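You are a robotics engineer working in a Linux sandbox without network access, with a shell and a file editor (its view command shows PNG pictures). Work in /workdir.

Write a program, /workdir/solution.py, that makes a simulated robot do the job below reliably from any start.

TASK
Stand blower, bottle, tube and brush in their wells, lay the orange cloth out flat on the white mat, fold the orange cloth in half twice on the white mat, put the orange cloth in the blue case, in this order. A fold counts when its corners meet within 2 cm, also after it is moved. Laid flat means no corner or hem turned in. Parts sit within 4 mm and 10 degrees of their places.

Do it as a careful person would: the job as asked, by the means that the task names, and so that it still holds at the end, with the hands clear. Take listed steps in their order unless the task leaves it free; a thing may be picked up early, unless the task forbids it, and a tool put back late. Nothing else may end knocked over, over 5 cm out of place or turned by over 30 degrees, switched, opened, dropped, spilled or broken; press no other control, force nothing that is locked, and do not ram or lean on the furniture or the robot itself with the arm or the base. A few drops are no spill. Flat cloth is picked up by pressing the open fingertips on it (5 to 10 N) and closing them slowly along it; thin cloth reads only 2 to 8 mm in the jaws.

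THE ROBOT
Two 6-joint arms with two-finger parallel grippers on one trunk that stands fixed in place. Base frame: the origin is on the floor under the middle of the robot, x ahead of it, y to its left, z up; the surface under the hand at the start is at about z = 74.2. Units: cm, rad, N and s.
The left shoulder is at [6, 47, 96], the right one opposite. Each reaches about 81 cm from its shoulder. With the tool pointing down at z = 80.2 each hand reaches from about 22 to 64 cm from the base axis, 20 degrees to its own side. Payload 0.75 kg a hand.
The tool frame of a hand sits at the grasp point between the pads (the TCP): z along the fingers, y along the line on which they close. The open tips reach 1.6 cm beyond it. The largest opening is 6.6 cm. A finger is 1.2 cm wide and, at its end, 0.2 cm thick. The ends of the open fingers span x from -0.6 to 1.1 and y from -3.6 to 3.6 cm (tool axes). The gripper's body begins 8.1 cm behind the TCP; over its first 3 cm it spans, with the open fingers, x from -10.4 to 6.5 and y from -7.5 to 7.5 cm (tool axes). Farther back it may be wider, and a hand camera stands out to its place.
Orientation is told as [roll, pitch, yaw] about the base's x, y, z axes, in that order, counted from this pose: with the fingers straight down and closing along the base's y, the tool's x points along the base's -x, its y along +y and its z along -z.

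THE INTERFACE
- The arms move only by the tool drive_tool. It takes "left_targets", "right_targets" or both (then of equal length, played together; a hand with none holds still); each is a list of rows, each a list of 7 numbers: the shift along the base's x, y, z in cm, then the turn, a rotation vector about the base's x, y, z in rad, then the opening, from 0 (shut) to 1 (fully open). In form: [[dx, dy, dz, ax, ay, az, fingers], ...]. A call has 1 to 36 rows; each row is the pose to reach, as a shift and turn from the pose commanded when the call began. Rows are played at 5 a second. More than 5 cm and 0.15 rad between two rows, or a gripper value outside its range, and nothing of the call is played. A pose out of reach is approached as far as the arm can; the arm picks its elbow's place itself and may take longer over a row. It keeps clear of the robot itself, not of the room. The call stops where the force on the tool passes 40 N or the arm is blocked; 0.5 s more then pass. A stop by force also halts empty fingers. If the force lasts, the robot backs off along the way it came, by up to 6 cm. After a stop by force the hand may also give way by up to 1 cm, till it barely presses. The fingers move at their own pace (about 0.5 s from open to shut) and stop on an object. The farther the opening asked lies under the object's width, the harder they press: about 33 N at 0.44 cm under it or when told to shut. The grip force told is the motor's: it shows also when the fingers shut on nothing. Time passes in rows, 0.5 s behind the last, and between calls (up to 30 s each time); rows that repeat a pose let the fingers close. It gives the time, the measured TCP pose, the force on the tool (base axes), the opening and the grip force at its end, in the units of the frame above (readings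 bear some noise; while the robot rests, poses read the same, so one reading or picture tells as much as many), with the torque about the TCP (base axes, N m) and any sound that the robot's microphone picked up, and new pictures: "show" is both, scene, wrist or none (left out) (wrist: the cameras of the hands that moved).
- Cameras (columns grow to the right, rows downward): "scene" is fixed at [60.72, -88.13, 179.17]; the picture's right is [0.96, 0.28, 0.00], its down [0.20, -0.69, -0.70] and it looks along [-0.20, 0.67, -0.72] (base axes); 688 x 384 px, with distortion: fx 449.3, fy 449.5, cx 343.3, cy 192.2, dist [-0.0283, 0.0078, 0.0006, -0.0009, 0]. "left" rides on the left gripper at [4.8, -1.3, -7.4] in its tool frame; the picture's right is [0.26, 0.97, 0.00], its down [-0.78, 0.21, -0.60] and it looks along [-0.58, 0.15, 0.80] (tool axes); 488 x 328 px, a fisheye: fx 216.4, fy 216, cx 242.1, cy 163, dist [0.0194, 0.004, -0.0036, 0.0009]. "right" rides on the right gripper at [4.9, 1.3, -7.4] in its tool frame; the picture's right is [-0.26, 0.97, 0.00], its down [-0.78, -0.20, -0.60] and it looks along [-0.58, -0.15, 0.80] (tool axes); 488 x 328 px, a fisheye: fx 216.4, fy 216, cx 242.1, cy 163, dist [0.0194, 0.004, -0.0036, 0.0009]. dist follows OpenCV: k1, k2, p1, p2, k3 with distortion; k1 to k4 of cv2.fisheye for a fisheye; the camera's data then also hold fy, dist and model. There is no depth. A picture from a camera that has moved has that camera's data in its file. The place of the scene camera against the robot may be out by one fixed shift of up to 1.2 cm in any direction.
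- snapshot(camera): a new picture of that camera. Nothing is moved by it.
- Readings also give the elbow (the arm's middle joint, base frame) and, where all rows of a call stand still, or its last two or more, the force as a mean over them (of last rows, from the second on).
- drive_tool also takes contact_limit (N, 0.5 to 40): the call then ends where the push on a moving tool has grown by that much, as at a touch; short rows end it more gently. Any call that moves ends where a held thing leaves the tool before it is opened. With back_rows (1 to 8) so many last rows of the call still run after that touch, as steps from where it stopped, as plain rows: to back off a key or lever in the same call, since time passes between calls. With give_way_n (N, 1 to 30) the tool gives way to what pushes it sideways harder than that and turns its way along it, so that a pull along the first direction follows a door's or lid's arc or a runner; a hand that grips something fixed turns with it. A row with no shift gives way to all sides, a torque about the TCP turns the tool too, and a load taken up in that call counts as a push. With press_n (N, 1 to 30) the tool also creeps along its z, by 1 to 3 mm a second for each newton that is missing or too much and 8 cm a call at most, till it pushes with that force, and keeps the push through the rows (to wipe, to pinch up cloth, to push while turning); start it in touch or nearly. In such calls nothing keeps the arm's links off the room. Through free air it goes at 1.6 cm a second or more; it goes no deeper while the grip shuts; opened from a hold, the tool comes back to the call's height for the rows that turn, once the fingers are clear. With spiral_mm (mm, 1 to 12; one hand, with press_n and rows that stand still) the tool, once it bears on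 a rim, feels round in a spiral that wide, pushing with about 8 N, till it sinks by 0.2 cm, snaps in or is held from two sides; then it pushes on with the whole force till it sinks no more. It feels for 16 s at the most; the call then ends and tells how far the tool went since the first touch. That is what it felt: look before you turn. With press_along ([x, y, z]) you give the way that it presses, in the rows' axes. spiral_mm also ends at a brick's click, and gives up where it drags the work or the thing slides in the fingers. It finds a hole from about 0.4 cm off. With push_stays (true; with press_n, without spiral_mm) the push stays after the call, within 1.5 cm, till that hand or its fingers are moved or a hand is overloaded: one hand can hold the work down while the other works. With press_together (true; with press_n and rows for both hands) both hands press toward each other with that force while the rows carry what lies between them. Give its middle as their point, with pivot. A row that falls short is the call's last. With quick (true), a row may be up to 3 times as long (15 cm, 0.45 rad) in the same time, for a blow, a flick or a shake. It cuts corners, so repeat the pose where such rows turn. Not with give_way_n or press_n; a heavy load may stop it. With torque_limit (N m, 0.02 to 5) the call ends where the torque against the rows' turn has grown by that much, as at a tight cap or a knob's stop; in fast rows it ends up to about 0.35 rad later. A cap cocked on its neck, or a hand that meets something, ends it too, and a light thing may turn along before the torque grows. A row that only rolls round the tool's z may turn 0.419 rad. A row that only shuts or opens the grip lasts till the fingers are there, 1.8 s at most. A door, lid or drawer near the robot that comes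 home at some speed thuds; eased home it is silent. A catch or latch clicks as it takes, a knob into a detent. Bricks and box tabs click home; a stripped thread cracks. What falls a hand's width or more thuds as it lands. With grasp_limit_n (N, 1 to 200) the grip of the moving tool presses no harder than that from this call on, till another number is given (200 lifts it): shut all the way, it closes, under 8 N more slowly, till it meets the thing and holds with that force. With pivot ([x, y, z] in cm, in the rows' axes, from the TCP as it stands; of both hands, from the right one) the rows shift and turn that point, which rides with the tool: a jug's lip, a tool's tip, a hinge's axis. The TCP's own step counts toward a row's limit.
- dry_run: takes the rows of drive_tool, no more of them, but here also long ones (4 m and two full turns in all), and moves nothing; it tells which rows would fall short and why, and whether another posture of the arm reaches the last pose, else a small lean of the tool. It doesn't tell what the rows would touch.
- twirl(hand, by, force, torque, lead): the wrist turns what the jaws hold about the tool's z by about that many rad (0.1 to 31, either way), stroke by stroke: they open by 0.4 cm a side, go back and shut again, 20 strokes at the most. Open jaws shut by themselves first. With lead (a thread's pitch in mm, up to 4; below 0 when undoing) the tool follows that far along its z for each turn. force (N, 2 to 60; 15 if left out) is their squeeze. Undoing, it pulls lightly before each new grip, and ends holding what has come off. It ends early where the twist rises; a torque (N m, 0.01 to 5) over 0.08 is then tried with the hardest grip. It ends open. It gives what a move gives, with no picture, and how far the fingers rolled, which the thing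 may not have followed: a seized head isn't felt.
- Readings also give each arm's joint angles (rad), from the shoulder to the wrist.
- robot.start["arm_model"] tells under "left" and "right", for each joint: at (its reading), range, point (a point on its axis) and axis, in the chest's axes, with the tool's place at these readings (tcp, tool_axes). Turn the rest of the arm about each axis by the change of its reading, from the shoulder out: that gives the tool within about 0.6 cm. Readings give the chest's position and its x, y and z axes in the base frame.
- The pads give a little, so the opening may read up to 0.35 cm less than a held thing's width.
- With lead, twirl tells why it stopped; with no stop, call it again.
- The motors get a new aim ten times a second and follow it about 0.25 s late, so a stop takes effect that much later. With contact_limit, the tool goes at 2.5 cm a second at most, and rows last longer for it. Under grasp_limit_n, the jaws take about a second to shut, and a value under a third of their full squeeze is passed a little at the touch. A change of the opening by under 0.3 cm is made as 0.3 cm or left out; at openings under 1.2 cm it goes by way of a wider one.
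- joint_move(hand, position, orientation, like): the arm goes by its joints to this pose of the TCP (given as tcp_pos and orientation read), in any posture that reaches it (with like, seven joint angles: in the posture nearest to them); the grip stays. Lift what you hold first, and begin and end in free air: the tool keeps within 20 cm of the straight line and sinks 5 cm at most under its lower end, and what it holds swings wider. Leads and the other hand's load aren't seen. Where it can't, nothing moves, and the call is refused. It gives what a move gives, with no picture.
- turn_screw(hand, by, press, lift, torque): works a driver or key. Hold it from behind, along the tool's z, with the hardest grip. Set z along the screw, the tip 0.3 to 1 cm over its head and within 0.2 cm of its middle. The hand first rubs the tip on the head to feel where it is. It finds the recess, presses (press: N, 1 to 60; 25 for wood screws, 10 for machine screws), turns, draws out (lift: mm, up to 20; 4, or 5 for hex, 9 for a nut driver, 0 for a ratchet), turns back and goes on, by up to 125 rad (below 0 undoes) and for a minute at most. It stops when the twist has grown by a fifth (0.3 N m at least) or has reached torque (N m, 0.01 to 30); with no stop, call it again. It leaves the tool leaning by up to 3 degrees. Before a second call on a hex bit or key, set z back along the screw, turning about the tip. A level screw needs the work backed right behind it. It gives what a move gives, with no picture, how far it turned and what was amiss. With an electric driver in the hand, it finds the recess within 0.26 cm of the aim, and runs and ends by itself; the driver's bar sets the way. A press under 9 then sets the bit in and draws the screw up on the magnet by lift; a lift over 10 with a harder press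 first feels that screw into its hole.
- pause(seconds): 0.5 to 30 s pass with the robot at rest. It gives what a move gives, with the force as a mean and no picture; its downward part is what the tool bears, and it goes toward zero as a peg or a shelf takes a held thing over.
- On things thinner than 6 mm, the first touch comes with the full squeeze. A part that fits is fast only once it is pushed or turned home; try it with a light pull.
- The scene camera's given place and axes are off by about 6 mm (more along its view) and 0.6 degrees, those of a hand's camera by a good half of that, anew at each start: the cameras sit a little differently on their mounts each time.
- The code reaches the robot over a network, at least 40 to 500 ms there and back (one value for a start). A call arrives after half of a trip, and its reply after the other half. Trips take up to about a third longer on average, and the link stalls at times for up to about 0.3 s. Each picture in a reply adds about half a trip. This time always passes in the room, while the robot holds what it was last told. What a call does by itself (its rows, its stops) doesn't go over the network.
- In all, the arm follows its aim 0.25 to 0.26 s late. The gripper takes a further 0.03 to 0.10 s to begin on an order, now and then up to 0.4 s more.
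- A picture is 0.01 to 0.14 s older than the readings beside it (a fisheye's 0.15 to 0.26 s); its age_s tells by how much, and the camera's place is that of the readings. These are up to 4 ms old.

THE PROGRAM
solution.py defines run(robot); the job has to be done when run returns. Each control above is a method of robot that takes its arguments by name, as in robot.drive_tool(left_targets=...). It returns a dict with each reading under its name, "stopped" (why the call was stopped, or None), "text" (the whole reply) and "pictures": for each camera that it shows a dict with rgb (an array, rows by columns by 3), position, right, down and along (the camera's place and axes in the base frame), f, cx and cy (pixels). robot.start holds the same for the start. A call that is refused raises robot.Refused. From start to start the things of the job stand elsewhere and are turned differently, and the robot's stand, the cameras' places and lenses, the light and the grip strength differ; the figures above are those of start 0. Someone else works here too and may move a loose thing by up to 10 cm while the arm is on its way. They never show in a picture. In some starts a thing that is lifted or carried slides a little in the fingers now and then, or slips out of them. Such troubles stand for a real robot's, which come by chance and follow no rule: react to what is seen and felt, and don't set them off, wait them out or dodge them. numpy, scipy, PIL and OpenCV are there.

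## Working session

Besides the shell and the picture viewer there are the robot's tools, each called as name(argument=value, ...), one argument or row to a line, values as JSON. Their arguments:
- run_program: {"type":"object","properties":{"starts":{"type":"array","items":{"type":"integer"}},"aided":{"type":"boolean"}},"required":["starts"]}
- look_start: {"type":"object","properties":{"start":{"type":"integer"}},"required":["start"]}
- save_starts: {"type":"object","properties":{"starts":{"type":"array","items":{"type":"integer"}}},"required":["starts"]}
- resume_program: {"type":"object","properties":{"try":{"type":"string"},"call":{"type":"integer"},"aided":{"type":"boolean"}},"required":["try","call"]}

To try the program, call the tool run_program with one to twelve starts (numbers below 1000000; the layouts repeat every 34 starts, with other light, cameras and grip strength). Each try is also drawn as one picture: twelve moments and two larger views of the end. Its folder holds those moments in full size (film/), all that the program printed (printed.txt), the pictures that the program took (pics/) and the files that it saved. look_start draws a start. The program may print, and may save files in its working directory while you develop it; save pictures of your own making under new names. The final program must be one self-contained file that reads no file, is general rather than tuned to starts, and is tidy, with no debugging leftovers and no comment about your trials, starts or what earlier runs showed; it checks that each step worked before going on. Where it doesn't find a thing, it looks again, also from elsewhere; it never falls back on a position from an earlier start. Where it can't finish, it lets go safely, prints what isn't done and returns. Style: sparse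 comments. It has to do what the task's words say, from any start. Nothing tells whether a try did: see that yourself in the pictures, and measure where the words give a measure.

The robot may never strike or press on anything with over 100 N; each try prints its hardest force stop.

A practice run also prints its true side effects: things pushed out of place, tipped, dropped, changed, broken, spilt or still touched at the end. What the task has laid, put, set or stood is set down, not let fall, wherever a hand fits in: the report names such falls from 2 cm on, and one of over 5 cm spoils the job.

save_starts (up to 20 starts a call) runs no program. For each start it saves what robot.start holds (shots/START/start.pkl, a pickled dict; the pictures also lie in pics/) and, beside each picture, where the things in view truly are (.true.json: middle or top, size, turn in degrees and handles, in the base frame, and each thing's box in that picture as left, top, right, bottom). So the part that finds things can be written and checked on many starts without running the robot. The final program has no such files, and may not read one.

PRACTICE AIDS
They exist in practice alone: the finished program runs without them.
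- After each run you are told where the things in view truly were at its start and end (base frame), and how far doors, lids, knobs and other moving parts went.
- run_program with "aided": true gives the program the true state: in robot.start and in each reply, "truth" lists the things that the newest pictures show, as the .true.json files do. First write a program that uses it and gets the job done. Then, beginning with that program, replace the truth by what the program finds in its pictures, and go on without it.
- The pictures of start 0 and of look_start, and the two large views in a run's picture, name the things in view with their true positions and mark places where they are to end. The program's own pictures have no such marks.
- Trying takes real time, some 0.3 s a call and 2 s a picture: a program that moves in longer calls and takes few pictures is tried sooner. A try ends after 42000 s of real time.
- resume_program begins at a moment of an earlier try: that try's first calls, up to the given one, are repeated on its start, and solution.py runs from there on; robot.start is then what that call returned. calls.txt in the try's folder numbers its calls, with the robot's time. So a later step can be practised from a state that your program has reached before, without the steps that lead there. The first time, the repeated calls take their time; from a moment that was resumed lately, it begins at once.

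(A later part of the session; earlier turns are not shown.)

```bash
cd /workdir; sed -n 1,40p src/a_core.py; sed -n '/^def record/,/^def overlay/p' dev.py; sed -n '/^def popq/,/^def gather/p' dev.py; sed -n '/^class Exp/,/^def pinch/p' dev.py; sed -n '/^def note/,/^def snap/p' dev.py; cat full.py
```

```text
"""Packs a cleaning kit: four items into their wells, then a cloth, spread and folded twice, into the case."""
import contextlib
import copy
import itertools

import cv2
import numpy as np
from scipy import ndimage, optimize
from scipy.spatial.transform import Rotation

TABLE_Z, MAT_Z = 74.0, 74.2
MAT_HALF = 19.5
NEAR_EDGE, FAR_WALL, SIDE_WALL = -23.5, 31.5, 61.5  # the table's bounds, from the middle of the mat
STAND_X, STAND_Z = 18.0, 83.4  # the front edge of the plate that carries the arms
UP = np.array([0.0, 0.0, 1.0])
TOOL_DOWN = np.diag([-1.0, 1.0, -1.0])
JOINTS = [0, 1, 3, 4, 5, 6]
FULL_OPEN = 6.6
HAND_LENGTH, EASY_REACH = 21.6, 57.5
TIP = np.array([0.26, 0.0, 1.6])


class Trouble(Exception):
    """A step that cannot be done."""


class OutOfReach(Trouble):
    pass


# ---------------------------------------------------------------- geometry

def rot(vector):
    return cv2.Rodrigues(np.asarray(vector, float))[0]


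def rotvec(matrix):
    return Rotation.from_matrix(matrix).as_rotvec()


def record(cls,robot,body):
    c=cls(robot) if isinstance(cls,type) else cls; c0=Rig.look; shots=[]
    def look(self,arm):
        v=c0(self,arm); v.truth=self.reading.get('truth'); v.t=self.reading['t']; shots.append(v); return v
    Rig.look=look
    call0=Rig.call; n=[0]
    def call(self,tool,**k):
        r=call0(self,tool,**k); n[0]+=1
        m=truth(self,'mat')
        if m and self.mat is not None and hasattr(self,'calibrated') and not hasattr(self,'off'): self.off=self.mat.centre-m['top']
        if r.get('stopped') and 'contact_limit' not in k: log('STOP',n[0],r['stopped'])
        return r
    Rig.call=call; Rig.ncalls=n
    f0=Rig.follow
    def follow(self,paths,*a,**k):
        if len(getattr(self,'packed',[]))==4:
            B=self.obstacles(); who=[f.name for f in traceback.extract_stack()[-5:-1]]
            if self.right in paths:
                g=min((norm((p+HAND_BALLS[:,:3]@R.T)[:,None]-B[:,:3])-HAND_BALLS[:,3:]-B[:,3]).min() for p,R in paths[self.right])
                if g<2: log('NEAR items',float(g),*who)
            N=len(next(iter(paths.values()))); P={a:paths.get(a,[a.pose]*N) for a in self.arms}
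            g=min(arms_gap({a:P[a][i] for a in P}) for i in range(N))
            if g<.5: log('NEAR arms',float(g),*who)
        return f0(self,paths,*a,**k)
    Rig.follow=follow
    try: body(c)
    except Exception as ex:
        log('FAILED',c.reading['t'],traceback.format_exc()[-600:]); print('FAILED',repr(ex))
    dump(shots,'shots')
def overlay(v,it,f,axis=UP,h=None,size=380):
def popq():
    with open('/workdir/queue.json','r+') as f:
        fcntl.flock(f,fcntl.LOCK_EX); q=json.load(f); v=q.pop(0); f.seek(0); f.truncate(); json.dump(q,f)
    return v
def gather(c,arm,g,press,stop,rise,rows=5):
class Exp:
    def __init__(s,robot,name):
        s.c=c=restore(Job if 'Job' in globals() else Folder,robot,name); c.__dict__.setdefault('misses',0); c.stale=0; c.strokes=np.zeros(4); c.wary=True; c.laid=None; s.ims=[]; s.t=time.time()
        for a in c.arms: a.grip=1.0 if a.opening>6.3 else 0.0 if a.opening<1 else a.opening/6.6
    def snap(s,*a,tag=''):
        c=s.c
        for x in a:
            v=c.scene() if x is None else c.look(x); im=v.rgb
            if x is None:
                u=v.project(c.mat.point(0,0,12)).astype(int); x0=int(np.clip(u[0]-122,0,688-244)); y0=int(np.clip(u[1]-82,0,384-164))
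                im=cv2.resize(im[y0:y0+164,x0:x0+244],None,fx=2,fy=2,interpolation=cv2.INTER_CUBIC)
            im=im.copy(); cv2.putText(im,f'{len(s.ims)} {tag}',(5,20),0,.6,(255,255,0),2); s.ims.append(im)
        log(len(s.ims)-1,tag,c.reading['t'],round(time.time()-s.t),ct(c),c.left.opening,c.right.opening)
        sheet(s.ims,'sheet.png',4,.8)
        return v
    def own(s): return np.array(truth(s.c,'cloth')['own_corners'])
def pinch(c,goals,width=4.0,force=4,z=MAT_Z,hover=6,rows=6):
def note(c,o):
    t=truth(c,'cloth'); own=np.array(t['own_corners'])+getattr(c,'off',0) if t else None
    NOTES.append(dict(views=o.views,centre=o.centre,own=own,t=c.reading['t'],open=t and t['lies_open'],top=t and t['top_z'],mat=c.mat))
    dump(NOTES[-1],'note%02d'%(len(NOTES)-1))
    log('SEEN',len(NOTES)-1,c.reading['t'],'area',round(o.area),o.whole,t and (t['lies_open'],t['top_z']),
        ' '.join(f"{i}:{v.score:.2f}"+('*%d'%norm(own-v.point).argmin() if t and norm(own-v.point).min()<1.2 else '') for i,v in enumerate(o.vertices)))
def draw_note(n,k=0,size=420,half=27,o=None,label=''):
    o=o or Outline(n['views'],n['centre']); g=Grid(o.centre,half,2*half/size); v=o.views[k]
    im=np.nan_to_num(g.draw(v,v.rgb.astype(np.float32),MAT_Z+.1)).clip(0,255).astype(np.uint8)[::-1,::-1].copy()
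    px=lambda p: tuple(int(x) for x in (size-g.cell(p))[::-1])
    for p in o.points[::3]: cv2.circle(im,px(p),0,(0,0,255),-1)
    for i,x in enumerate(o.vertices):
        cv2.putText(im,f'{i}:{x.score:.1f}',tuple(np.add(px(x.point+2.2*x.outward),(-14,4)).tolist()),0,.42,(0,0,160),1)
    if n['own'] is not None:
        for i,p in enumerate(n['own']): cv2.circle(im,px(p),5,(0,255,255),1)
    cv2.putText(im,f"{label} {n['open']}",(4,16),0,.55,(255,0,255),2)
    return im
SNAPS=[]
def snap(c,tag,*arms):
ROUNDS=22
def run(robot):
    V['drag']=int(abs(robot.start['left_tcp_pos'][0])*100)%2; log('VARIANT',V)
    def body(c):
        try:
            c.calibrate(); c.calibrated=1; c.pack_items()
            c.park(*c.arms); checkpoint(c,'packed'); log('CALL',c.ncalls)
            c.pack_cloth(); c.park(*c.arms); log('DONE',c.reading['t'],c.ncalls)
        except Trouble as e:
            log('FAILED',traceback.format_exc()[-500:]); print('FAILED',e); c.let_go_of_all()
    record(Job,robot,body)
```

```bash
cd /workdir; cat > e71.py <<'EOF'
def over(c,o,end=1,flap=2.8,gap=1.2,ins=(2.2,2.2),lean=(.5,.5),tilt=.06,press=5,pitch=0.,low=1.2,apex=10.5,short=1.0,sweep=4.5,opening=.25,sq=200):
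    L,R=c.arms; nr,fr,fl,nl=o.quad(); held,fixed=((fl,fr),(nl,nr))[::end]; across=unit(held[0]-held[1]); way=-end*np.cross(across,UP); w=flap+gap
    G={}
    for a,p,i,l in zip(c.arms,held,ins,lean):
        cl=bearing(across)-a.side*np.pi/2
        G[a]=g=Grip(p-i*a.side*across+(flap-w/2)*way,cl,w,w/2*way,-l*a.side*across,tilt*heading(cl)@way)
        assert c.can_take(a,g); g.lean=-a.side*across*np.arccos(-g.pose[1][2,2])
    log('gap',arms_gap({a:g.pose for a,g in G.items()}),[g.lean for g in G.values()]); tell(c,'start')
    c.wary=False; c.move({a:[a.raised(g.pose,10)] for a,g in G.items()},step=3); c.pinch(G,press,sq); tell(c,'pinch'); wide(c,'pinch',L); wide(c,'pinch',R)
    paths={}; S=np.linspace(0,1,26)[1:]; fa=unit(fixed[0]-fixed[1])
    for (a,g),q,i in zip(G.items(),fixed,ins):
        first=a.tip; last=q-i*a.side*fa-(flap+short)*way+low*UP
        pts=[first+(1-np.cos(s*np.pi))/2*(last-first)+apex*np.sin(s*np.pi)**1.5*UP for s in S]
        paths[a]=[a.hand(p,g.closing,g.lean-pitch*s*way) for p,s in zip(pts,S)]
    c.follow({a:p[:12] for a,p in paths.items()}); tell(c,'top'); wide(c,'top',L); snap(c,'top')
    c.follow({a:p[12:] for a,p in paths.items()}); tell(c,'down'); wide(c,'down',L); wide(c,'down',R)
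    c.fingers(dict.fromkeys(G,opening),grasp_limit_n=200); wide(c,'open',L)
    c.move({a:[(a.pose[0]+sweep*way,a.pose[1])] for a in G},step=1); tell(c,'swept'); wide(c,'swept',L); wide(c,'swept',R)
    c.lift_off(G); tell(c,'FOLDED'); snap(c,'end'); c.cloth_at=(fixed[0]+fixed[1])/2-7*way
    o=c.see_cloth(27); SNAPS.extend([draw_note(NOTES[-1],k,210,12,o) for k in (0,1)]); sheet(SNAPS,'sheet.png',6); log('  sides',o.sides(),*o.dents(),o.area)
def run(robot):
    e=Exp(robot,'/workdir/runs/116_start87/packed'); V.update(popq()); log('SEEN 0 VARIANT',V)
    def body(c):
        c.outline=o=Outline([c.look(a) for a in c.arms],c.mat.point(-3,-3))
        over(c,o,**V)
    record(e.c,robot,body)
EOF
./build.sh e71.py; echo '[{"end":1},{"end":-1}]' > queue.json
```

```text
(no output)
```

resume_program(
  try="147_start87",
  call=380,
  aided=true,
)

```text
start 87: the program ran to its end; ended at 598 s after 2 calls; force stops 0; side effects: none; picture: runs/184_start87/film.png
truly, at the start (base frame, cm): black air blower middle [51.4, 39.2, 79.4], turned -174.0 degrees; white spray bottle middle [42.5, 44.8, 79.1], turned 87.0 degrees; yellow swab tube middle [43.1, 33.6, 78.2], turned -69.0 degrees; red keyboard brush middle [61.8, 29.5, 78.6], turned -78.0 degrees; orange cloth middle [31.5, 41.8, 76.1], its own corners [[27.1, 40.1, 74.1], [35.9, 37.2, 74.1], [32.4, 35.3, 82.7], [29.9, 56.0, 74.3]], 22% lying open; white mat top [43.5, 6.0, 74.2], turned -90.0 degrees; blue case top [37.0, -27.5, 74.4], turned -90.0 degrees; blue case middle [40.2, -27.5, 75.5], turned -90.0 degrees
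truly, at the end (base frame, cm): black air blower middle [51.6, -19.5, 79.8], turned 100.0 degrees; white spray bottle middle [51.5, -25.9, 79.5], turned 16.0 degrees; yellow swab tube middle [51.6, -31.3, 78.6], turned -112.0 degrees; red keyboard brush middle [51.6, -36.1, 79.0], turned -122.0 degrees; orange cloth middle [41.0, 1.8, 74.4], its own corners [[55.4, 8.7, 74.3], [55.6, 8.3, 74.4], [25.9, 8.6, 75.1], [25.9, 8.6, 74.5]], 50% lying open; white mat top [43.5, 6.0, 74.2], turned -90.0 degrees; blue case top [37.0, -27.5, 74.4], turned -90.0 degrees; blue case middle [40.2, -27.5, 75.5], turned -90.0 degrees
FAILED AssertionError()
```

resume_program(
  try="147_start87",
  call=380,
  aided=true,
)

```text
start 87: the program ran to its end; ended at 618 s after 18 calls; force stops 0; side effects: ck cloth is still touched; picture: runs/185_start87/film.png
truly, at the start (base frame, cm): black air blower middle [51.4, 39.2, 79.4], turned -174.0 degrees; white spray bottle middle [42.5, 44.8, 79.1], turned 87.0 degrees; yellow swab tube middle [43.1, 33.6, 78.2], turned -69.0 degrees; red keyboard brush middle [61.8, 29.5, 78.6], turned -78.0 degrees; orange cloth middle [31.5, 41.8, 76.1], its own corners [[27.1, 40.1, 74.1], [35.9, 37.2, 74.1], [32.4, 35.3, 82.7], [29.9, 56.0, 74.3]], 22% lying open; white mat top [43.5, 6.0, 74.2], turned -90.0 degrees; blue case top [37.0, -27.5, 74.4], turned -90.0 degrees; blue case middle [40.2, -27.5, 75.5], turned -90.0 degrees
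truly, at the end (base frame, cm): black air blower middle [51.6, -19.5, 79.8], turned 100.0 degrees; white spray bottle middle [51.5, -25.9, 79.5], turned 16.0 degrees; yellow swab tube middle [51.6, -31.3, 78.6], turned -112.0 degrees; red keyboard brush middle [51.6, -36.1, 79.0], turned -122.0 degrees; orange cloth middle [48.3, 2.0, 74.8], its own corners [[54.4, 9.1, 74.3], [54.5, 8.9, 74.4], [51.7, 7.2, 78.7], [50.8, 7.0, 75.1]], 23% lying open; white mat top [43.5, 6.0, 74.2], turned -90.0 degrees; blue case top [37.0, -27.5, 74.4], turned -90.0 degrees; blue case middle [40.2, -27.5, 75.5], turned -90.0 degrees
FAILED OutOfReach('the left hand cannot reach [57.  7. 77.]')
```

```bash
cd /workdir; ./show.sh 184 185
```

```text
== runs/184_start87
SEEN 0 VARIANT {'end': 1}
FAILED 597.4 Traceback (most recent call last):
  File "solution.py", line 2402, in record
    try: body(c)
         ~~~~^^^
  File "solution.py", line 2691, in body
    over(c,o,**V)
    ~~~~^^^^^^^^^
  File "solution.py", line 2673, in over
    assert c.can_take(a,g); g.lean=-a.side*across*np.arccos(-g.pose[1][2,2])
           ~~~~~~~~~~^^^^^
AssertionError

== runs/185_start87
SEEN 0 VARIANT {'end': -1}
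gap 2.09 [([ 0.02, -0.5 , -0.  ]), ([-0.02,  0.5 ,  0.  ])]
  start    0:(11.9 2.7 0.1) 1:(12.1 2.3 0.2) 2:(-17.6 2.6 0.9) 3:(-17.6 2.6 0.3) max 29.7 [6.6, 6.6] L (-1.6 12.2 24.8) top 75.1
  down [ 0.17 -0.16  4.01 74.66 16.6 ] [ 0.07  0.01 -3.78 74.64 13.4 ]
  pinch    0:(11.0 3.0 0.1) 1:(11.0 2.8 0.3) 2:(-15.0 1.9 1.2) 3:(-15.0 2.5 0.4) max 26.0 [0.24, 0.49] L (-14.8 0.8 0.6) top 76.0
  top      0:(11.0 3.0 0.1) 1:(11.0 2.8 0.3) 2:(-4.1 1.5 11.8) 3:(-4.4 1.8 10.0) max 19.2 [0.24, 0.22] L (-4.0 0.2 11.1) top 86.6
  down     0:(10.9 3.1 0.1) 1:(11.0 2.9 0.3) 2:(8.2 1.2 2.1) 3:(7.4 1.3 0.8) max 4.0 [0.24, 0.22] L (8.4 -0.0 1.5) top 76.9
FAILED 618.0 ollow(paths, grips, rest, **options)
           ~~~~~~~~~~~^^^^^^^^^^^^^^^^^^^^^^^^^^^^^^^
  File "solution.py", line 2400, in follow
    return f0(self,paths,*a,**k)
  File "solution.py", line 596, in follow
    plans = {arm: arm.rows([path[i] for i in part], openings[arm][part], 3 if options.get("quick") else 1)
                  ~~~~~~~~^^^^^^^^^^^^^^^^^^^^^^^^^^^^^^^^^^^^^^^^^^^^^^^^^^^^^^^^^^^^^^^^^^^^^^^^^^^^^^^^
  File "solution.py", line 547, in rows
    raise OutOfReach(f"the {self.name} hand cannot reach {np.round(p)}")
<run_path>.OutOfReach: the left hand cannot reach [57.  7. 77.]
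```

View /workdir/v/a.png

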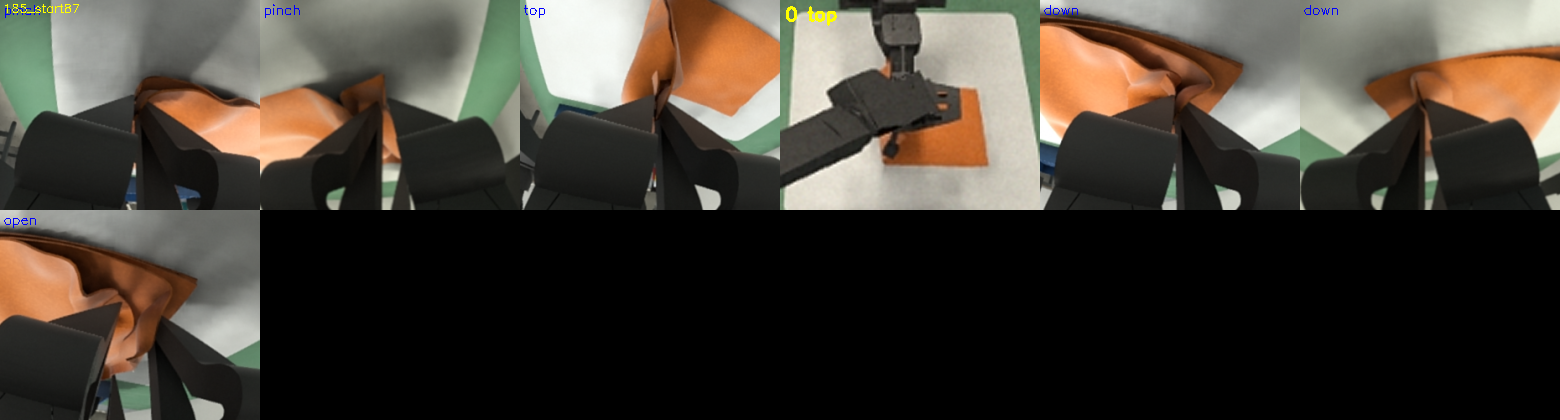

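```bash
cd /workdir; python3 - <<'EOF'
from ed import sub
s=open('e71.py').read()
s=s.replace("c.move({a:[(a.pose[0]+sweep*way,a.pose[1])] for a in G},step=1); tell(c,'swept'); wide(c,'swept',L); wide(c,'swept',R)",
"""T={a:at_height(a.tip,MAT_Z+sz) for a in G}
    for r in (np.linspace(.5,sweep/2,3),np.linspace(sweep/2,sweep,4)[1:]):
        c.follow({a:[a.hand(T[a]+x*way,g.closing,g.lean) for x in r] for a,g in G.items()}); tell(c,'swept'); wide(c,'swept',L)
    log('  lean',L.pose[1][:,2],R.pose[1][:,2])""").replace("end=1,","end=-1,sz=.9,").replace("short=1.0,sweep=4.5","short=2.0,sweep=5.5").replace("; snap(c,'top')","")
open('e71.py','w').write(s)
EOF
./build.sh e71.py; echo '[{},{"flap":2.0,"gap":1.0},{"flap":3.6,"gap":1.0}]' > queue.json
```

```text
(no output)
```

resume_program(
  try="147_start87",
  call=380,
  aided=true,
)

```text
start 87: the program ran to its end; ended at 625 s after 26 calls; force stops 0; side effects: none; picture: runs/186_start87/film.png
truly, at the start (base frame, cm): black air blower middle [51.4, 39.2, 79.4], turned -174.0 degrees; white spray bottle middle [42.5, 44.8, 79.1], turned 87.0 degrees; yellow swab tube middle [43.1, 33.6, 78.2], turned -69.0 degrees; red keyboard brush middle [61.8, 29.5, 78.6], turned -78.0 degrees; orange cloth middle [31.5, 41.8, 76.1], its own corners [[27.1, 40.1, 74.1], [35.9, 37.2, 74.1], [32.4, 35.3, 82.7], [29.9, 56.0, 74.3]], 22% lying open; white mat top [43.5, 6.0, 74.2], turned -90.0 degrees; blue case top [37.0, -27.5, 74.4], turned -90.0 degrees; blue case middle [40.2, -27.5, 75.5], turned -90.0 degrees
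truly, at the end (base frame, cm): black air blower middle [51.6, -19.5, 79.8], turned 100.0 degrees; white spray bottle middle [51.5, -25.9, 79.5], turned 16.0 degrees; yellow swab tube middle [51.6, -31.3, 78.6], turned -112.0 degrees; red keyboard brush middle [51.6, -36.1, 79.0], turned -122.0 degrees; orange cloth middle [52.6, 1.6, 74.7], its own corners [[58.4, 9.5, 74.3], [58.5, 9.3, 74.5], [60.0, 8.1, 75.4], [55.9, 8.5, 75.9]], 26% lying open; white mat top [43.5, 6.0, 74.2], turned -90.0 degrees; blue case top [37.0, -27.5, 74.4], turned -90.0 degrees; blue case middle [40.2, -27.5, 75.5], turned -90.0 degrees
```

resume_program(
  try="147_start87",
  call=380,
  aided=true,
)

```text
start 87: the program ran to its end; ended at 598 s after 2 calls; force stops 0; side effects: none; picture: runs/187_start87/film.png
truly, at the start (base frame, cm): black air blower middle [51.4, 39.2, 79.4], turned -174.0 degrees; white spray bottle middle [42.5, 44.8, 79.1], turned 87.0 degrees; yellow swab tube middle [43.1, 33.6, 78.2], turned -69.0 degrees; red keyboard brush middle [61.8, 29.5, 78.6], turned -78.0 degrees; orange cloth middle [31.5, 41.8, 76.1], its own corners [[27.1, 40.1, 74.1], [35.9, 37.2, 74.1], [32.4, 35.3, 82.7], [29.9, 56.0, 74.3]], 22% lying open; white mat top [43.5, 6.0, 74.2], turned -90.0 degrees; blue case top [37.0, -27.5, 74.4], turned -90.0 degrees; blue case middle [40.2, -27.5, 75.5], turned -90.0 degrees
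truly, at the end (base frame, cm): black air blower middle [51.6, -19.5, 79.8], turned 100.0 degrees; white spray bottle middle [51.5, -25.9, 79.5], turned 16.0 degrees; yellow swab tube middle [51.6, -31.3, 78.6], turned -112.0 degrees; red keyboard brush middle [51.6, -36.1, 79.0], turned -122.0 degrees; orange cloth middle [41.0, 1.8, 74.4], its own corners [[55.4, 8.7, 74.3], [55.6, 8.3, 74.4], [25.9, 8.6, 75.1], [25.9, 8.6, 74.5]], 50% lying open; white mat top [43.5, 6.0, 74.2], turned -90.0 degrees; blue case top [37.0, -27.5, 74.4], turned -90.0 degrees; blue case middle [40.2, -27.5, 75.5], turned -90.0 degrees
FAILED AssertionError()
```

resume_program(
  try="147_start87",
  call=380,
  aided=true,
)

```text
start 87: the program ran to its end; ended at 627 s after 26 calls; force stops 0; side effects: none; picture: runs/188_start87/film.png
truly, at the start (base frame, cm): black air blower middle [51.4, 39.2, 79.4], turned -174.0 degrees; white spray bottle middle [42.5, 44.8, 79.1], turned 87.0 degrees; yellow swab tube middle [43.1, 33.6, 78.2], turned -69.0 degrees; red keyboard brush middle [61.8, 29.5, 78.6], turned -78.0 degrees; orange cloth middle [31.5, 41.8, 76.1], its own corners [[27.1, 40.1, 74.1], [35.9, 37.2, 74.1], [32.4, 35.3, 82.7], [29.9, 56.0, 74.3]], 22% lying open; white mat top [43.5, 6.0, 74.2], turned -90.0 degrees; blue case top [37.0, -27.5, 74.4], turned -90.0 degrees; blue case middle [40.2, -27.5, 75.5], turned -90.0 degrees
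truly, at the end (base frame, cm): black air blower middle [51.6, -19.5, 79.8], turned 100.0 degrees; white spray bottle middle [51.5, -25.9, 79.5], turned 16.0 degrees; yellow swab tube middle [51.6, -31.3, 78.6], turned -112.0 degrees; red keyboard brush middle [51.6, -36.1, 79.0], turned -122.0 degrees; orange cloth middle [52.4, 1.8, 74.7], its own corners [[59.0, 9.0, 74.3], [59.0, 8.8, 74.5], [61.0, 7.4, 74.3], [57.4, 6.9, 75.4]], 25% lying open; white mat top [43.5, 6.0, 74.2], turned -90.0 degrees; blue case top [37.0, -27.5, 74.4], turned -90.0 degrees; blue case middle [40.2, -27.5, 75.5], turned -90.0 degrees
```

```bash
cd /workdir; ./show.sh 186 187 188
```

```text
== runs/186_start87
SEEN 0 VARIANT {}
gap 2.09 [([ 0.02, -0.5 , -0.  ]), ([-0.02,  0.5 ,  0.  ])]
  start    0:(11.9 2.7 0.1) 1:(12.1 2.3 0.2) 2:(-17.6 2.6 0.9) 3:(-17.6 2.6 0.3) max 29.7 [6.6, 6.6] L (-1.6 12.2 24.8) top 75.1
  down [ 0.11 -0.2   4.13 74.66 12.5 ] [ 0.27  0.01 -3.87 74.65 15.8 ]
  pinch    0:(11.2 2.9 0.1) 1:(11.3 2.7 0.3) 2:(-15.3 2.1 1.3) 3:(-15.2 2.1 0.7) max 26.6 [0.27, 0.19] L (-15.0 0.4 0.5) top 76.0
  top      0:(11.2 2.9 0.1) 1:(11.3 2.7 0.3) 2:(-4.9 2.1 11.8) 3:(-5.4 2.0 10.5) max 19.9 [0.26, 0.19] L (-4.6 0.2 11.1) top 86.5
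  down     0:(11.2 2.9 0.1) 1:(11.3 2.7 0.3) 2:(7.0 1.6 2.2) 3:(6.5 1.4 1.2) max 5.1 [0.26, 0.19] L (7.3 -0.2 1.4) top 76.9
  swept    0:(12.4 3.2 0.1) 1:(12.5 3.0 0.3) 2:(10.7 1.1 4.3) 3:(8.5 1.8 0.6) max 5.0 [1.63, 1.67] L (10.3 0.5 0.9) top 78.5
  swept    0:(15.0 3.4 0.1) 1:(15.1 3.1 0.3) 2:(13.3 1.5 4.1) 3:(11.2 1.7 0.6) max 4.7 [1.63, 1.67] L (13.4 0.5 1.1) top 78.3
  lean [ 0.12 -0.54 -0.83] [ 0.15  0.6  -0.78]
  FOLDED   0:(14.9 3.5 0.1) 1:(15.0 3.3 0.3) 2:(16.5 2.1 1.2) 3:(12.4 2.5 1.7) max 4.1 [1.63, 1.65] L (13.1 0.6 6.2) top 76.4
  sides [14.24 14.53 15.49 14.21] [0.26 0.24 1.38 0.31] 0.32 211.91
== runs/187_start87
SEEN 0 VARIANT {'flap': 2.0, 'gap': 1.0}
FAILED 597.4 Traceback (most recent call last):
  File "solution.py", line 2402, in record
    try: body(c)
         ~~~~^^^
  File "solution.py", line 2694, in body
    over(c,o,**V)
    ~~~~^^^^^^^^^
  File "solution.py", line 2673, in over
    assert c.can_take(a,g); g.lean=-a.side*across*np.arccos(-g.pose[1][2,2])
           ~~~~~~~~~~^^^^^
AssertionError

== runs/188_start87
SEEN 0 VARIANT {'flap': 3.6, 'gap': 1.0}
gap 2.09 [([ 0.02, -0.5 , -0.  ]), ([-0.02,  0.5 ,  0.  ])]
  start    0:(11.9 2.7 0.1) 1:(12.1 2.3 0.2) 2:(-17.6 2.6 0.9) 3:(-17.6 2.6 0.3) max 29.7 [6.6, 6.6] L (-1.6 12.2 24.8) top 75.1
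  down [ 0.27 -0.12  4.12 74.71 15.5 ] [ 0.06 -0.06 -3.54 74.7  12.4 ]
  pinch    0:(10.9 2.7 0.1) 1:(11.0 2.4 0.3) 2:(-13.8 2.5 1.7) 3:(-14.5 2.1 0.6) max 25.5 [0.49, 0.22] L (-14.0 0.4 0.5) top 76.3
  top      0:(10.8 2.8 0.1) 1:(10.9 2.5 0.3) 2:(-4.5 2.5 12.1) 3:(-4.9 2.0 10.9) max 19.4 [0.27, 0.22] L (-4.6 0.3 10.8) top 86.5
  down     0:(10.9 2.8 0.1) 1:(10.9 2.5 0.3) 2:(6.7 1.9 2.8) 3:(6.3 1.4 1.6) max 5.1 [0.27, 0.22] L (6.5 -0.3 1.6) top 77.3
  swept    0:(12.9 2.7 0.1) 1:(13.0 2.5 0.4) 2:(8.7 1.9 2.7) 3:(9.2 0.4 1.8) max 5.0 [1.63, 1.63] L (9.6 0.4 0.9) top 77.0
  swept    0:(15.5 2.8 0.1) 1:(15.6 2.5 0.3) 2:(11.8 2.1 3.2) 3:(12.4 0.6 1.9) max 4.9 [1.65, 1.63] L (12.4 0.5 0.8) top 77.8
  lean [ 0.08 -0.52 -0.85] [ 0.1   0.57 -0.81]
  FOLDED   0:(15.5 3.0 0.1) 1:(15.5 2.8 0.3) 2:(17.5 1.4 0.1) 3:(13.9 0.9 1.2) max 3.8 [1.63, 1.63] L (12.4 0.8 6.2) top 76.9
  sides [14.02 14.43 16.07 14.5 ] [0.49 0.08 1.88 0.47] 0.84 212.27
```

View /workdir/v/a.png

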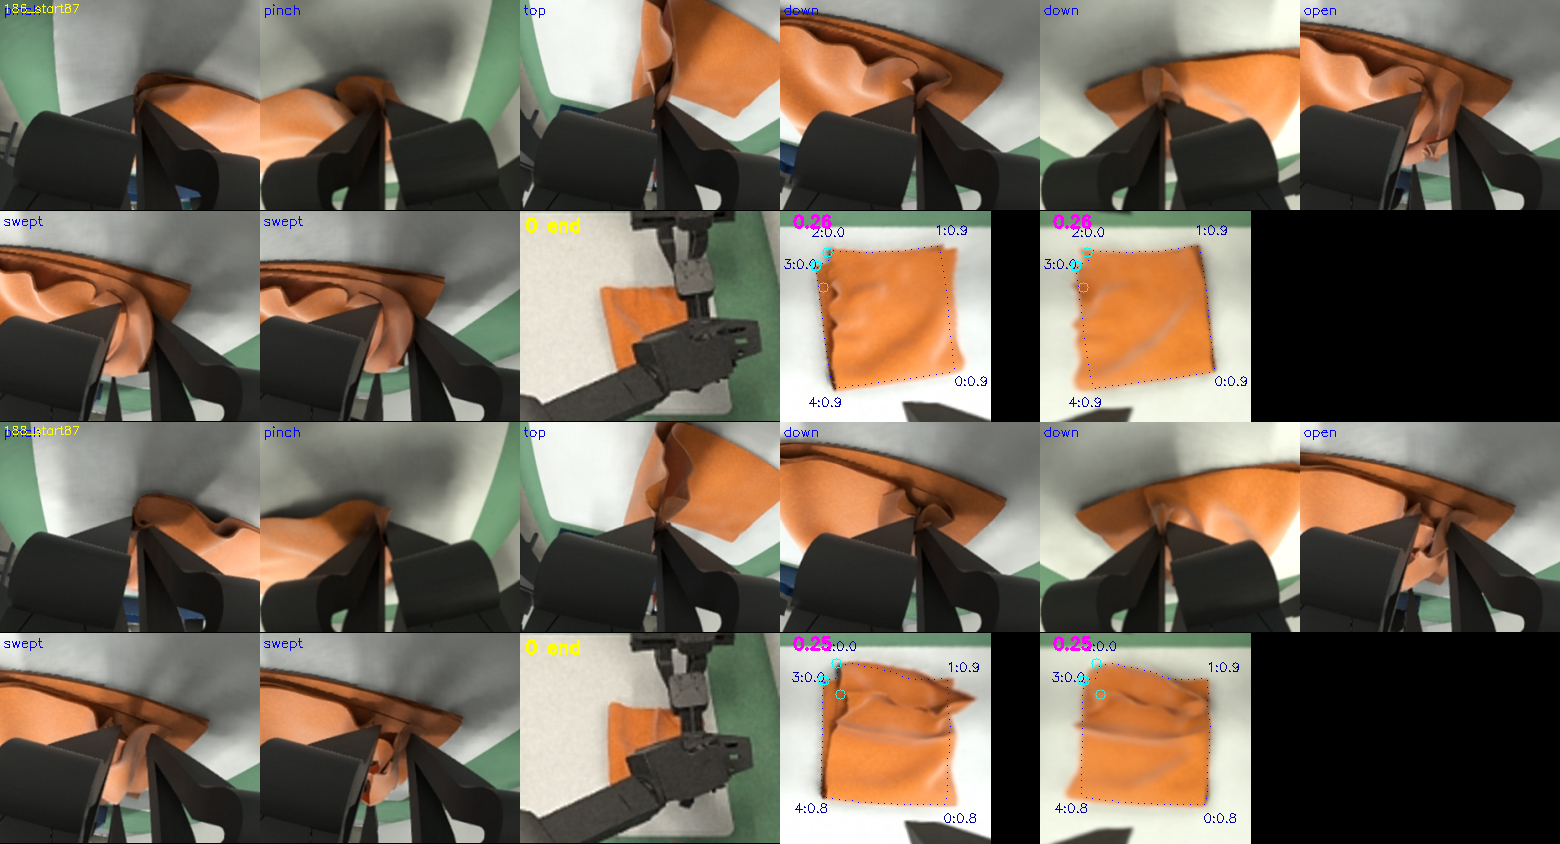

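```bash
cd /workdir; ls runs/186_start87/pics | grep png | tr '\n' ' '; cat t17.py | head -20; cat > t23.py <<'EOF'
import sys,glob,cv2,numpy as np
run=glob.glob(f'runs/{sys.argv[1]}_*')[0]; F=sorted(glob.glob(run+'/pics/*.png')); ims=[]
for a in sys.argv[2:]:
    i,x,y,h=(list(map(int,a.split(',')))+[244,110,110])[:4] if ',' in a else (int(a),244,110,110)
    im=cv2.copyMakeBorder(cv2.imread(F[i]),200,200,200,200,0)[200+y-h:200+y+h,200+x-h:200+x+h]
    im=cv2.resize(im,(500,500),interpolation=cv2.INTER_CUBIC); g=cv2.GaussianBlur(im,(0,0),12); im=cv2.addWeighted(im,2.2,g,-1.2,0); cv2.putText(im,F[i][-13:],(3,14),0,.5,(255,0,0)); ims.append(im)
ims+=[0*ims[0]]*(-len(ims)%3); cv2.imwrite('v/a.png',np.vstack([np.hstack(ims[i:i+3]) for i in range(0,len(ims),3)]))
EOF
python3 t23.py 186 -10,244,110,70 -8,244,90,80 -7,244,110,90 -5,244,120,100 -2,244,164,70 -1,244,164,70
```

```text
429_right.png 430_left.png 431_right.png 438_left.png 439_right.png 441_left.png 443_left.png 444_right.png 446_left.png 448_left.png 450_left.png 452_scene.png 454_left.png 455_right.png from lib import *
import sys,glob
ims=[]; size,half,cols=map(int,sys.argv[1].split(','))
for a in sys.argv[2:]:
    r,ii=a.split(':'); d=glob.glob(f"runs/{r.replace('_','_start')}")[0]
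    for i in ii.split(','):
        n=load(f'{d}/note{int(i):02d}'); ims.append(draw_note(n,0,size,half,label=r[4:]+':'+i))
sheet(ims,'v/a.png',cols)
```

View /workdir/v/a.png

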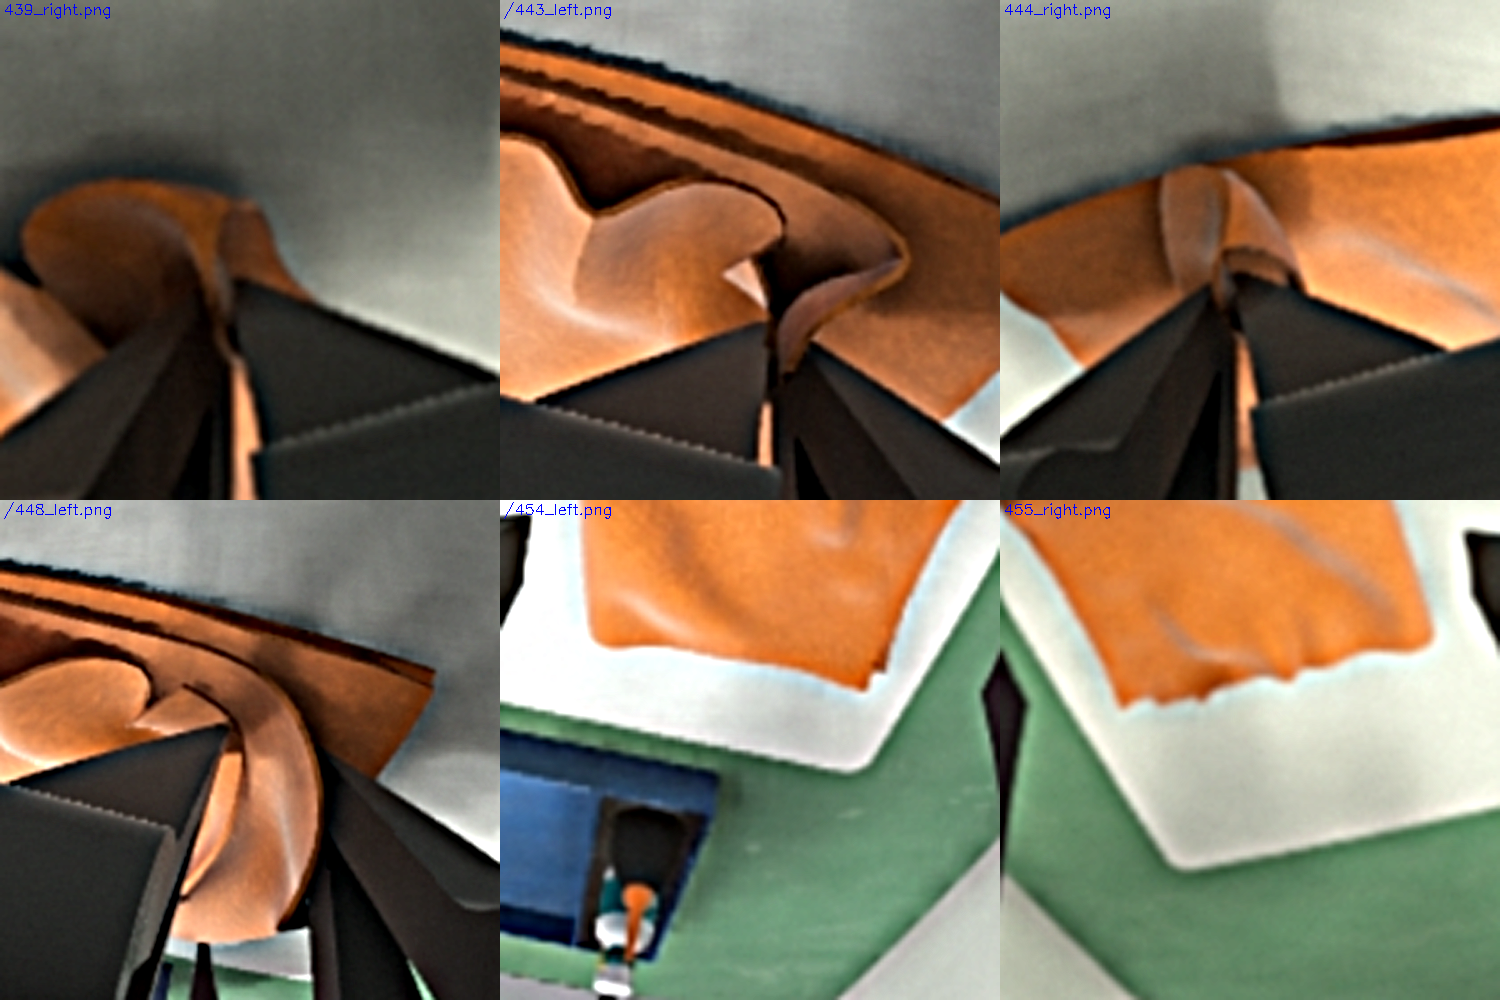

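```bash
cd /workdir; cat > e72.py <<'EOF'
def m3(c,o,flap=(2.2,2.2),gap=1.2,lean=.55,tilt=(.04,.04),press=5,sq=200,pull=0.,low=1.2,top=17,sweep=3,path=((18.4,14),(14,11),(4,4)),opening=.3):
    L,R=c.arms; nr,fr,fl,nl=o.quad(); mids=(fr+fl)/2,(nr+nl)/2; v=unit(fl+nl-fr-nr); u=np.cross(v,UP); W=-c.mat.R[:,1]; G={}
    for a,p,f,t in zip(c.arms,mids,flap,tilt):
        cl=bearing(v)-a.side*np.pi/2; way=-a.side*u; w=f+gap
        G[a]=g=Grip(p+(f-w/2)*way,cl,w,w/2*way,-lean*a.side*v,t*heading(cl)@way)
        assert c.can_take(a,g); g.lean=-a.side*v*np.arccos(-g.pose[1][2,2])
    log('gap',arms_gap({a:(g.pose[0]+g.drift,g.pose[1]) for a,g in G.items()}),[g.lean for g in G.values()]); tell(c,'start')
    c.wary=False; c.hover_(G); c.pinch(G,press,sq); tell(c,'pinch'); wide(c,'pinch',L); wide(c,'pinch',R)
    first=(L.tip+R.tip)/2; end=at_height([first[0],-4],MAT_Z); offs={a:at_height(a.tip-first,0.)+pull*a.side*u for a in G}; t=wrap(-bearing(u))
    leans={a:rot(UP*t)@g.lean for a,g in G.items()}
    def along(*ps,**k): c.draw({a:[(at_height(p,MAT_Z+z)+rot(UP*s*t)@offs[a],g.closing+s*t) for p,z,s in ps] for a,g in G.items()},step=1.5,leans=leans,**k)
    along((first,top,0),(end-20*W,top,1),rest=4); tell(c,'hang'); wide(c,'hang',L); wide(c,'hang',R); snap(c,'hang')
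    along(*[(end-b*W,z,1) for b,z in list(path)+[(0,low)]]); tell(c,'down'); wide(c,'down',L); wide(c,'down',R)
    c.release(dict.fromkeys(G,sweep*W),leans); tell(c,'FOLDED'); c.cloth_at=end-7*W
    o=c.see_cloth(27); snap(c,'end'); SNAPS.extend([draw_note(NOTES[-1],k,210,12,o) for k in (0,1)]); sheet(SNAPS,'sheet.png',6); log('  sides',o.sides(),*o.dents(),o.area)
def hover_(c,G):
    with contextlib.suppress(Lost): c.hover(G)
Job.hover_=hover_
def run(robot):
    e=Exp(robot,'/workdir/runs/116_start87/packed'); V.update(popq()); log('SEEN 0 VARIANT',V)
    def body(c):
        c.cloth_at=c.mat.point(-4,3); o=c.see_cloth(32)
        m3(c,o,**V)
    record(e.c,robot,body)
EOF
./build.sh e72.py; echo '[{},{"flap":[1.8,1.6],"tilt":[0.06,0.06]}]' > queue.json; sed -i 's/| sed -E "s, R \\(\[^)\]\*\\),,"//' show.sh; cat show.sh
```

```text
#!/bin/bash
cd /workdir; f=""
for r in "$@"; do d=$(ls -d runs/${r}*|head -1); echo == $d; grep -vE "^SEEN [1-9]|^SEEN 0 [0-9]|closing|pinched mid|STEP|shape|true mid" $d/log.txt | sed -E 's/ own .*//; s/ \[5[0-9.]*, -[0-9.]*\]$//' | cut -c1-190; [ -f $d/sheet.png ] && f="$f $d/sheet.png"; done
python3 mont.py 1 1 $f
```

resume_program(
  try="118_start87",
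  call=366,
  aided=true,
)

```text
start 87: the program ran to its end; ended at 596 s after 12 calls; force stops 0; side effects: none; picture: runs/189_start87/film.png
truly, at the start (base frame, cm): black air blower middle [51.4, 39.2, 79.4], turned -174.0 degrees; white spray bottle middle [42.5, 44.8, 79.1], turned 87.0 degrees; yellow swab tube middle [43.1, 33.6, 78.2], turned -69.0 degrees; red keyboard brush middle [61.8, 29.5, 78.6], turned -78.0 degrees; orange cloth middle [31.5, 41.8, 76.1], its own corners [[27.1, 40.1, 74.1], [35.9, 37.2, 74.1], [32.4, 35.3, 82.7], [29.9, 56.0, 74.3]], 22% lying open; white mat top [43.5, 6.0, 74.2], turned -90.0 degrees; blue case top [37.0, -27.5, 74.4], turned -90.0 degrees; blue case middle [40.2, -27.5, 75.5], turned -90.0 degrees
truly, at the end (base frame, cm): black air blower middle [51.6, -19.5, 79.8], turned 100.0 degrees; white spray bottle middle [51.5, -25.9, 79.5], turned 16.0 degrees; yellow swab tube middle [51.6, -31.3, 78.6], turned -112.0 degrees; red keyboard brush middle [51.6, -36.1, 79.0], turned -122.0 degrees; orange cloth middle [39.8, 8.8, 74.4], its own corners [[33.6, 23.1, 74.3], [33.9, 23.5, 74.4], [31.8, -4.8, 75.3], [31.6, -4.8, 74.3]], 50% lying open; white mat top [43.5, 6.0, 74.2], turned -90.0 degrees; blue case top [37.0, -27.5, 74.4], turned -90.0 degrees; blue case middle [40.2, -27.5, 75.5], turned -90.0 degrees
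FAILED Lost('the cloth did not come between the fingers')
```

resume_program(
  try="118_start87",
  call=366,
  aided=true,
)

```text
start 87: the program ran to its end; ended at 596 s after 12 calls; force stops 0; side effects: none; picture: runs/190_start87/film.png
truly, at the start (base frame, cm): black air blower middle [51.4, 39.2, 79.4], turned -174.0 degrees; white spray bottle middle [42.5, 44.8, 79.1], turned 87.0 degrees; yellow swab tube middle [43.1, 33.6, 78.2], turned -69.0 degrees; red keyboard brush middle [61.8, 29.5, 78.6], turned -78.0 degrees; orange cloth middle [31.5, 41.8, 76.1], its own corners [[27.1, 40.1, 74.1], [35.9, 37.2, 74.1], [32.4, 35.3, 82.7], [29.9, 56.0, 74.3]], 22% lying open; white mat top [43.5, 6.0, 74.2], turned -90.0 degrees; blue case top [37.0, -27.5, 74.4], turned -90.0 degrees; blue case middle [40.2, -27.5, 75.5], turned -90.0 degrees
truly, at the end (base frame, cm): black air blower middle [51.6, -19.5, 79.8], turned 100.0 degrees; white spray bottle middle [51.5, -25.9, 79.5], turned 16.0 degrees; yellow swab tube middle [51.6, -31.3, 78.6], turned -112.0 degrees; red keyboard brush middle [51.6, -36.1, 79.0], turned -122.0 degrees; orange cloth middle [39.5, 9.0, 74.4], its own corners [[32.7, 23.2, 74.3], [32.9, 23.5, 74.4], [32.2, -5.1, 75.3], [32.0, -5.2, 74.3]], 50% lying open; white mat top [43.5, 6.0, 74.2], turned -90.0 degrees; blue case top [37.0, -27.5, 74.4], turned -90.0 degrees; blue case middle [40.2, -27.5, 75.5], turned -90.0 degrees
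FAILED Lost('the cloth did not come between the fingers')
```

```bash
cd /workdir; ./show.sh 189 190
```

```text
== runs/189_start87
SEEN 0 VARIANT {}
gap 3.98 [([-0.01, -0.55, -0.  ]), ([0.01, 0.55, 0.  ])]
  start    0:(-11.4 17.5 0.1) 1:(-11.2 17.8 0.2) 2:(-11.2 -11.8 1.1) 3:(-11.3 -11.8 0.2) max 29.6 [6.6, 6.6] R (-2.5 -12.6 25.0) L (-2.5 18.3 26.0) top 75.3
  down [ 0.29 -0.11 -2.36 74.6   9.  ] [ 0.15  0.12 -2.78 74.74  8.3 ]
FAILED 596.0 Traceback (most recent call last):
  File "solution.py", line 2402, in record
    try: body(c)
         ~~~~^^^
  File "solution.py", line 2689, in body
    m3(c,o,**V)
    ~~^^^^^^^^^
  File "solution.py", line 2674, in m3
    c.wary=False; c.hover_(G); c.pinch(G,press,sq); tell(c,'pinch'); wide(c,'pinch',L); wide(c,'pinch',R)
                               ~~~~~~~^^^^^^^^^^^^
  File "solution.py", line 1742, in pinch
    raise Lost("the cloth did not come between the fingers")
<run_path>.Lost: the cloth did not come between the fingers

== runs/190_start87
SEEN 0 VARIANT {'flap': [1.8, 1.6], 'tilt': [0.06, 0.06]}
gap 4.52 [([-0.01, -0.55, -0.  ]), ([0.01, 0.55, 0.  ])]
  start    0:(-11.4 17.5 0.1) 1:(-11.2 17.8 0.2) 2:(-11.2 -11.8 1.1) 3:(-11.3 -11.8 0.2) max 29.6 [6.6, 6.6] R (-2.5 -12.6 25.0) L (-2.5 18.3 26.0) top 75.3
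  down [ 0.16  0.05 -3.26 74.66  9.7 ] [ 0.01  0.24 -3.87 74.7   8.  ]
FAILED 596.0 Traceback (most recent call last):
  File "solution.py", line 2402, in record
    try: body(c)
         ~~~~^^^
  File "solution.py", line 2689, in body
    m3(c,o,**V)
    ~~^^^^^^^^^
  File "solution.py", line 2674, in m3
    c.wary=False; c.hover_(G); c.pinch(G,press,sq); tell(c,'pinch'); wide(c,'pinch',L); wide(c,'pinch',R)
                               ~~~~~~~^^^^^^^^^^^^
  File "solution.py", line 1742, in pinch
    raise Lost("the cloth did not come between the fingers")
<run_path>.Lost: the cloth did not come between the fingers
Traceback (most recent call last):
  File "/workdir/mont.py", line 6, in <module>
    H=max(i.shape[0] for i in ims); W=max(i.shape[1] for i in ims)
ValueError: max() iterable argument is empty
```

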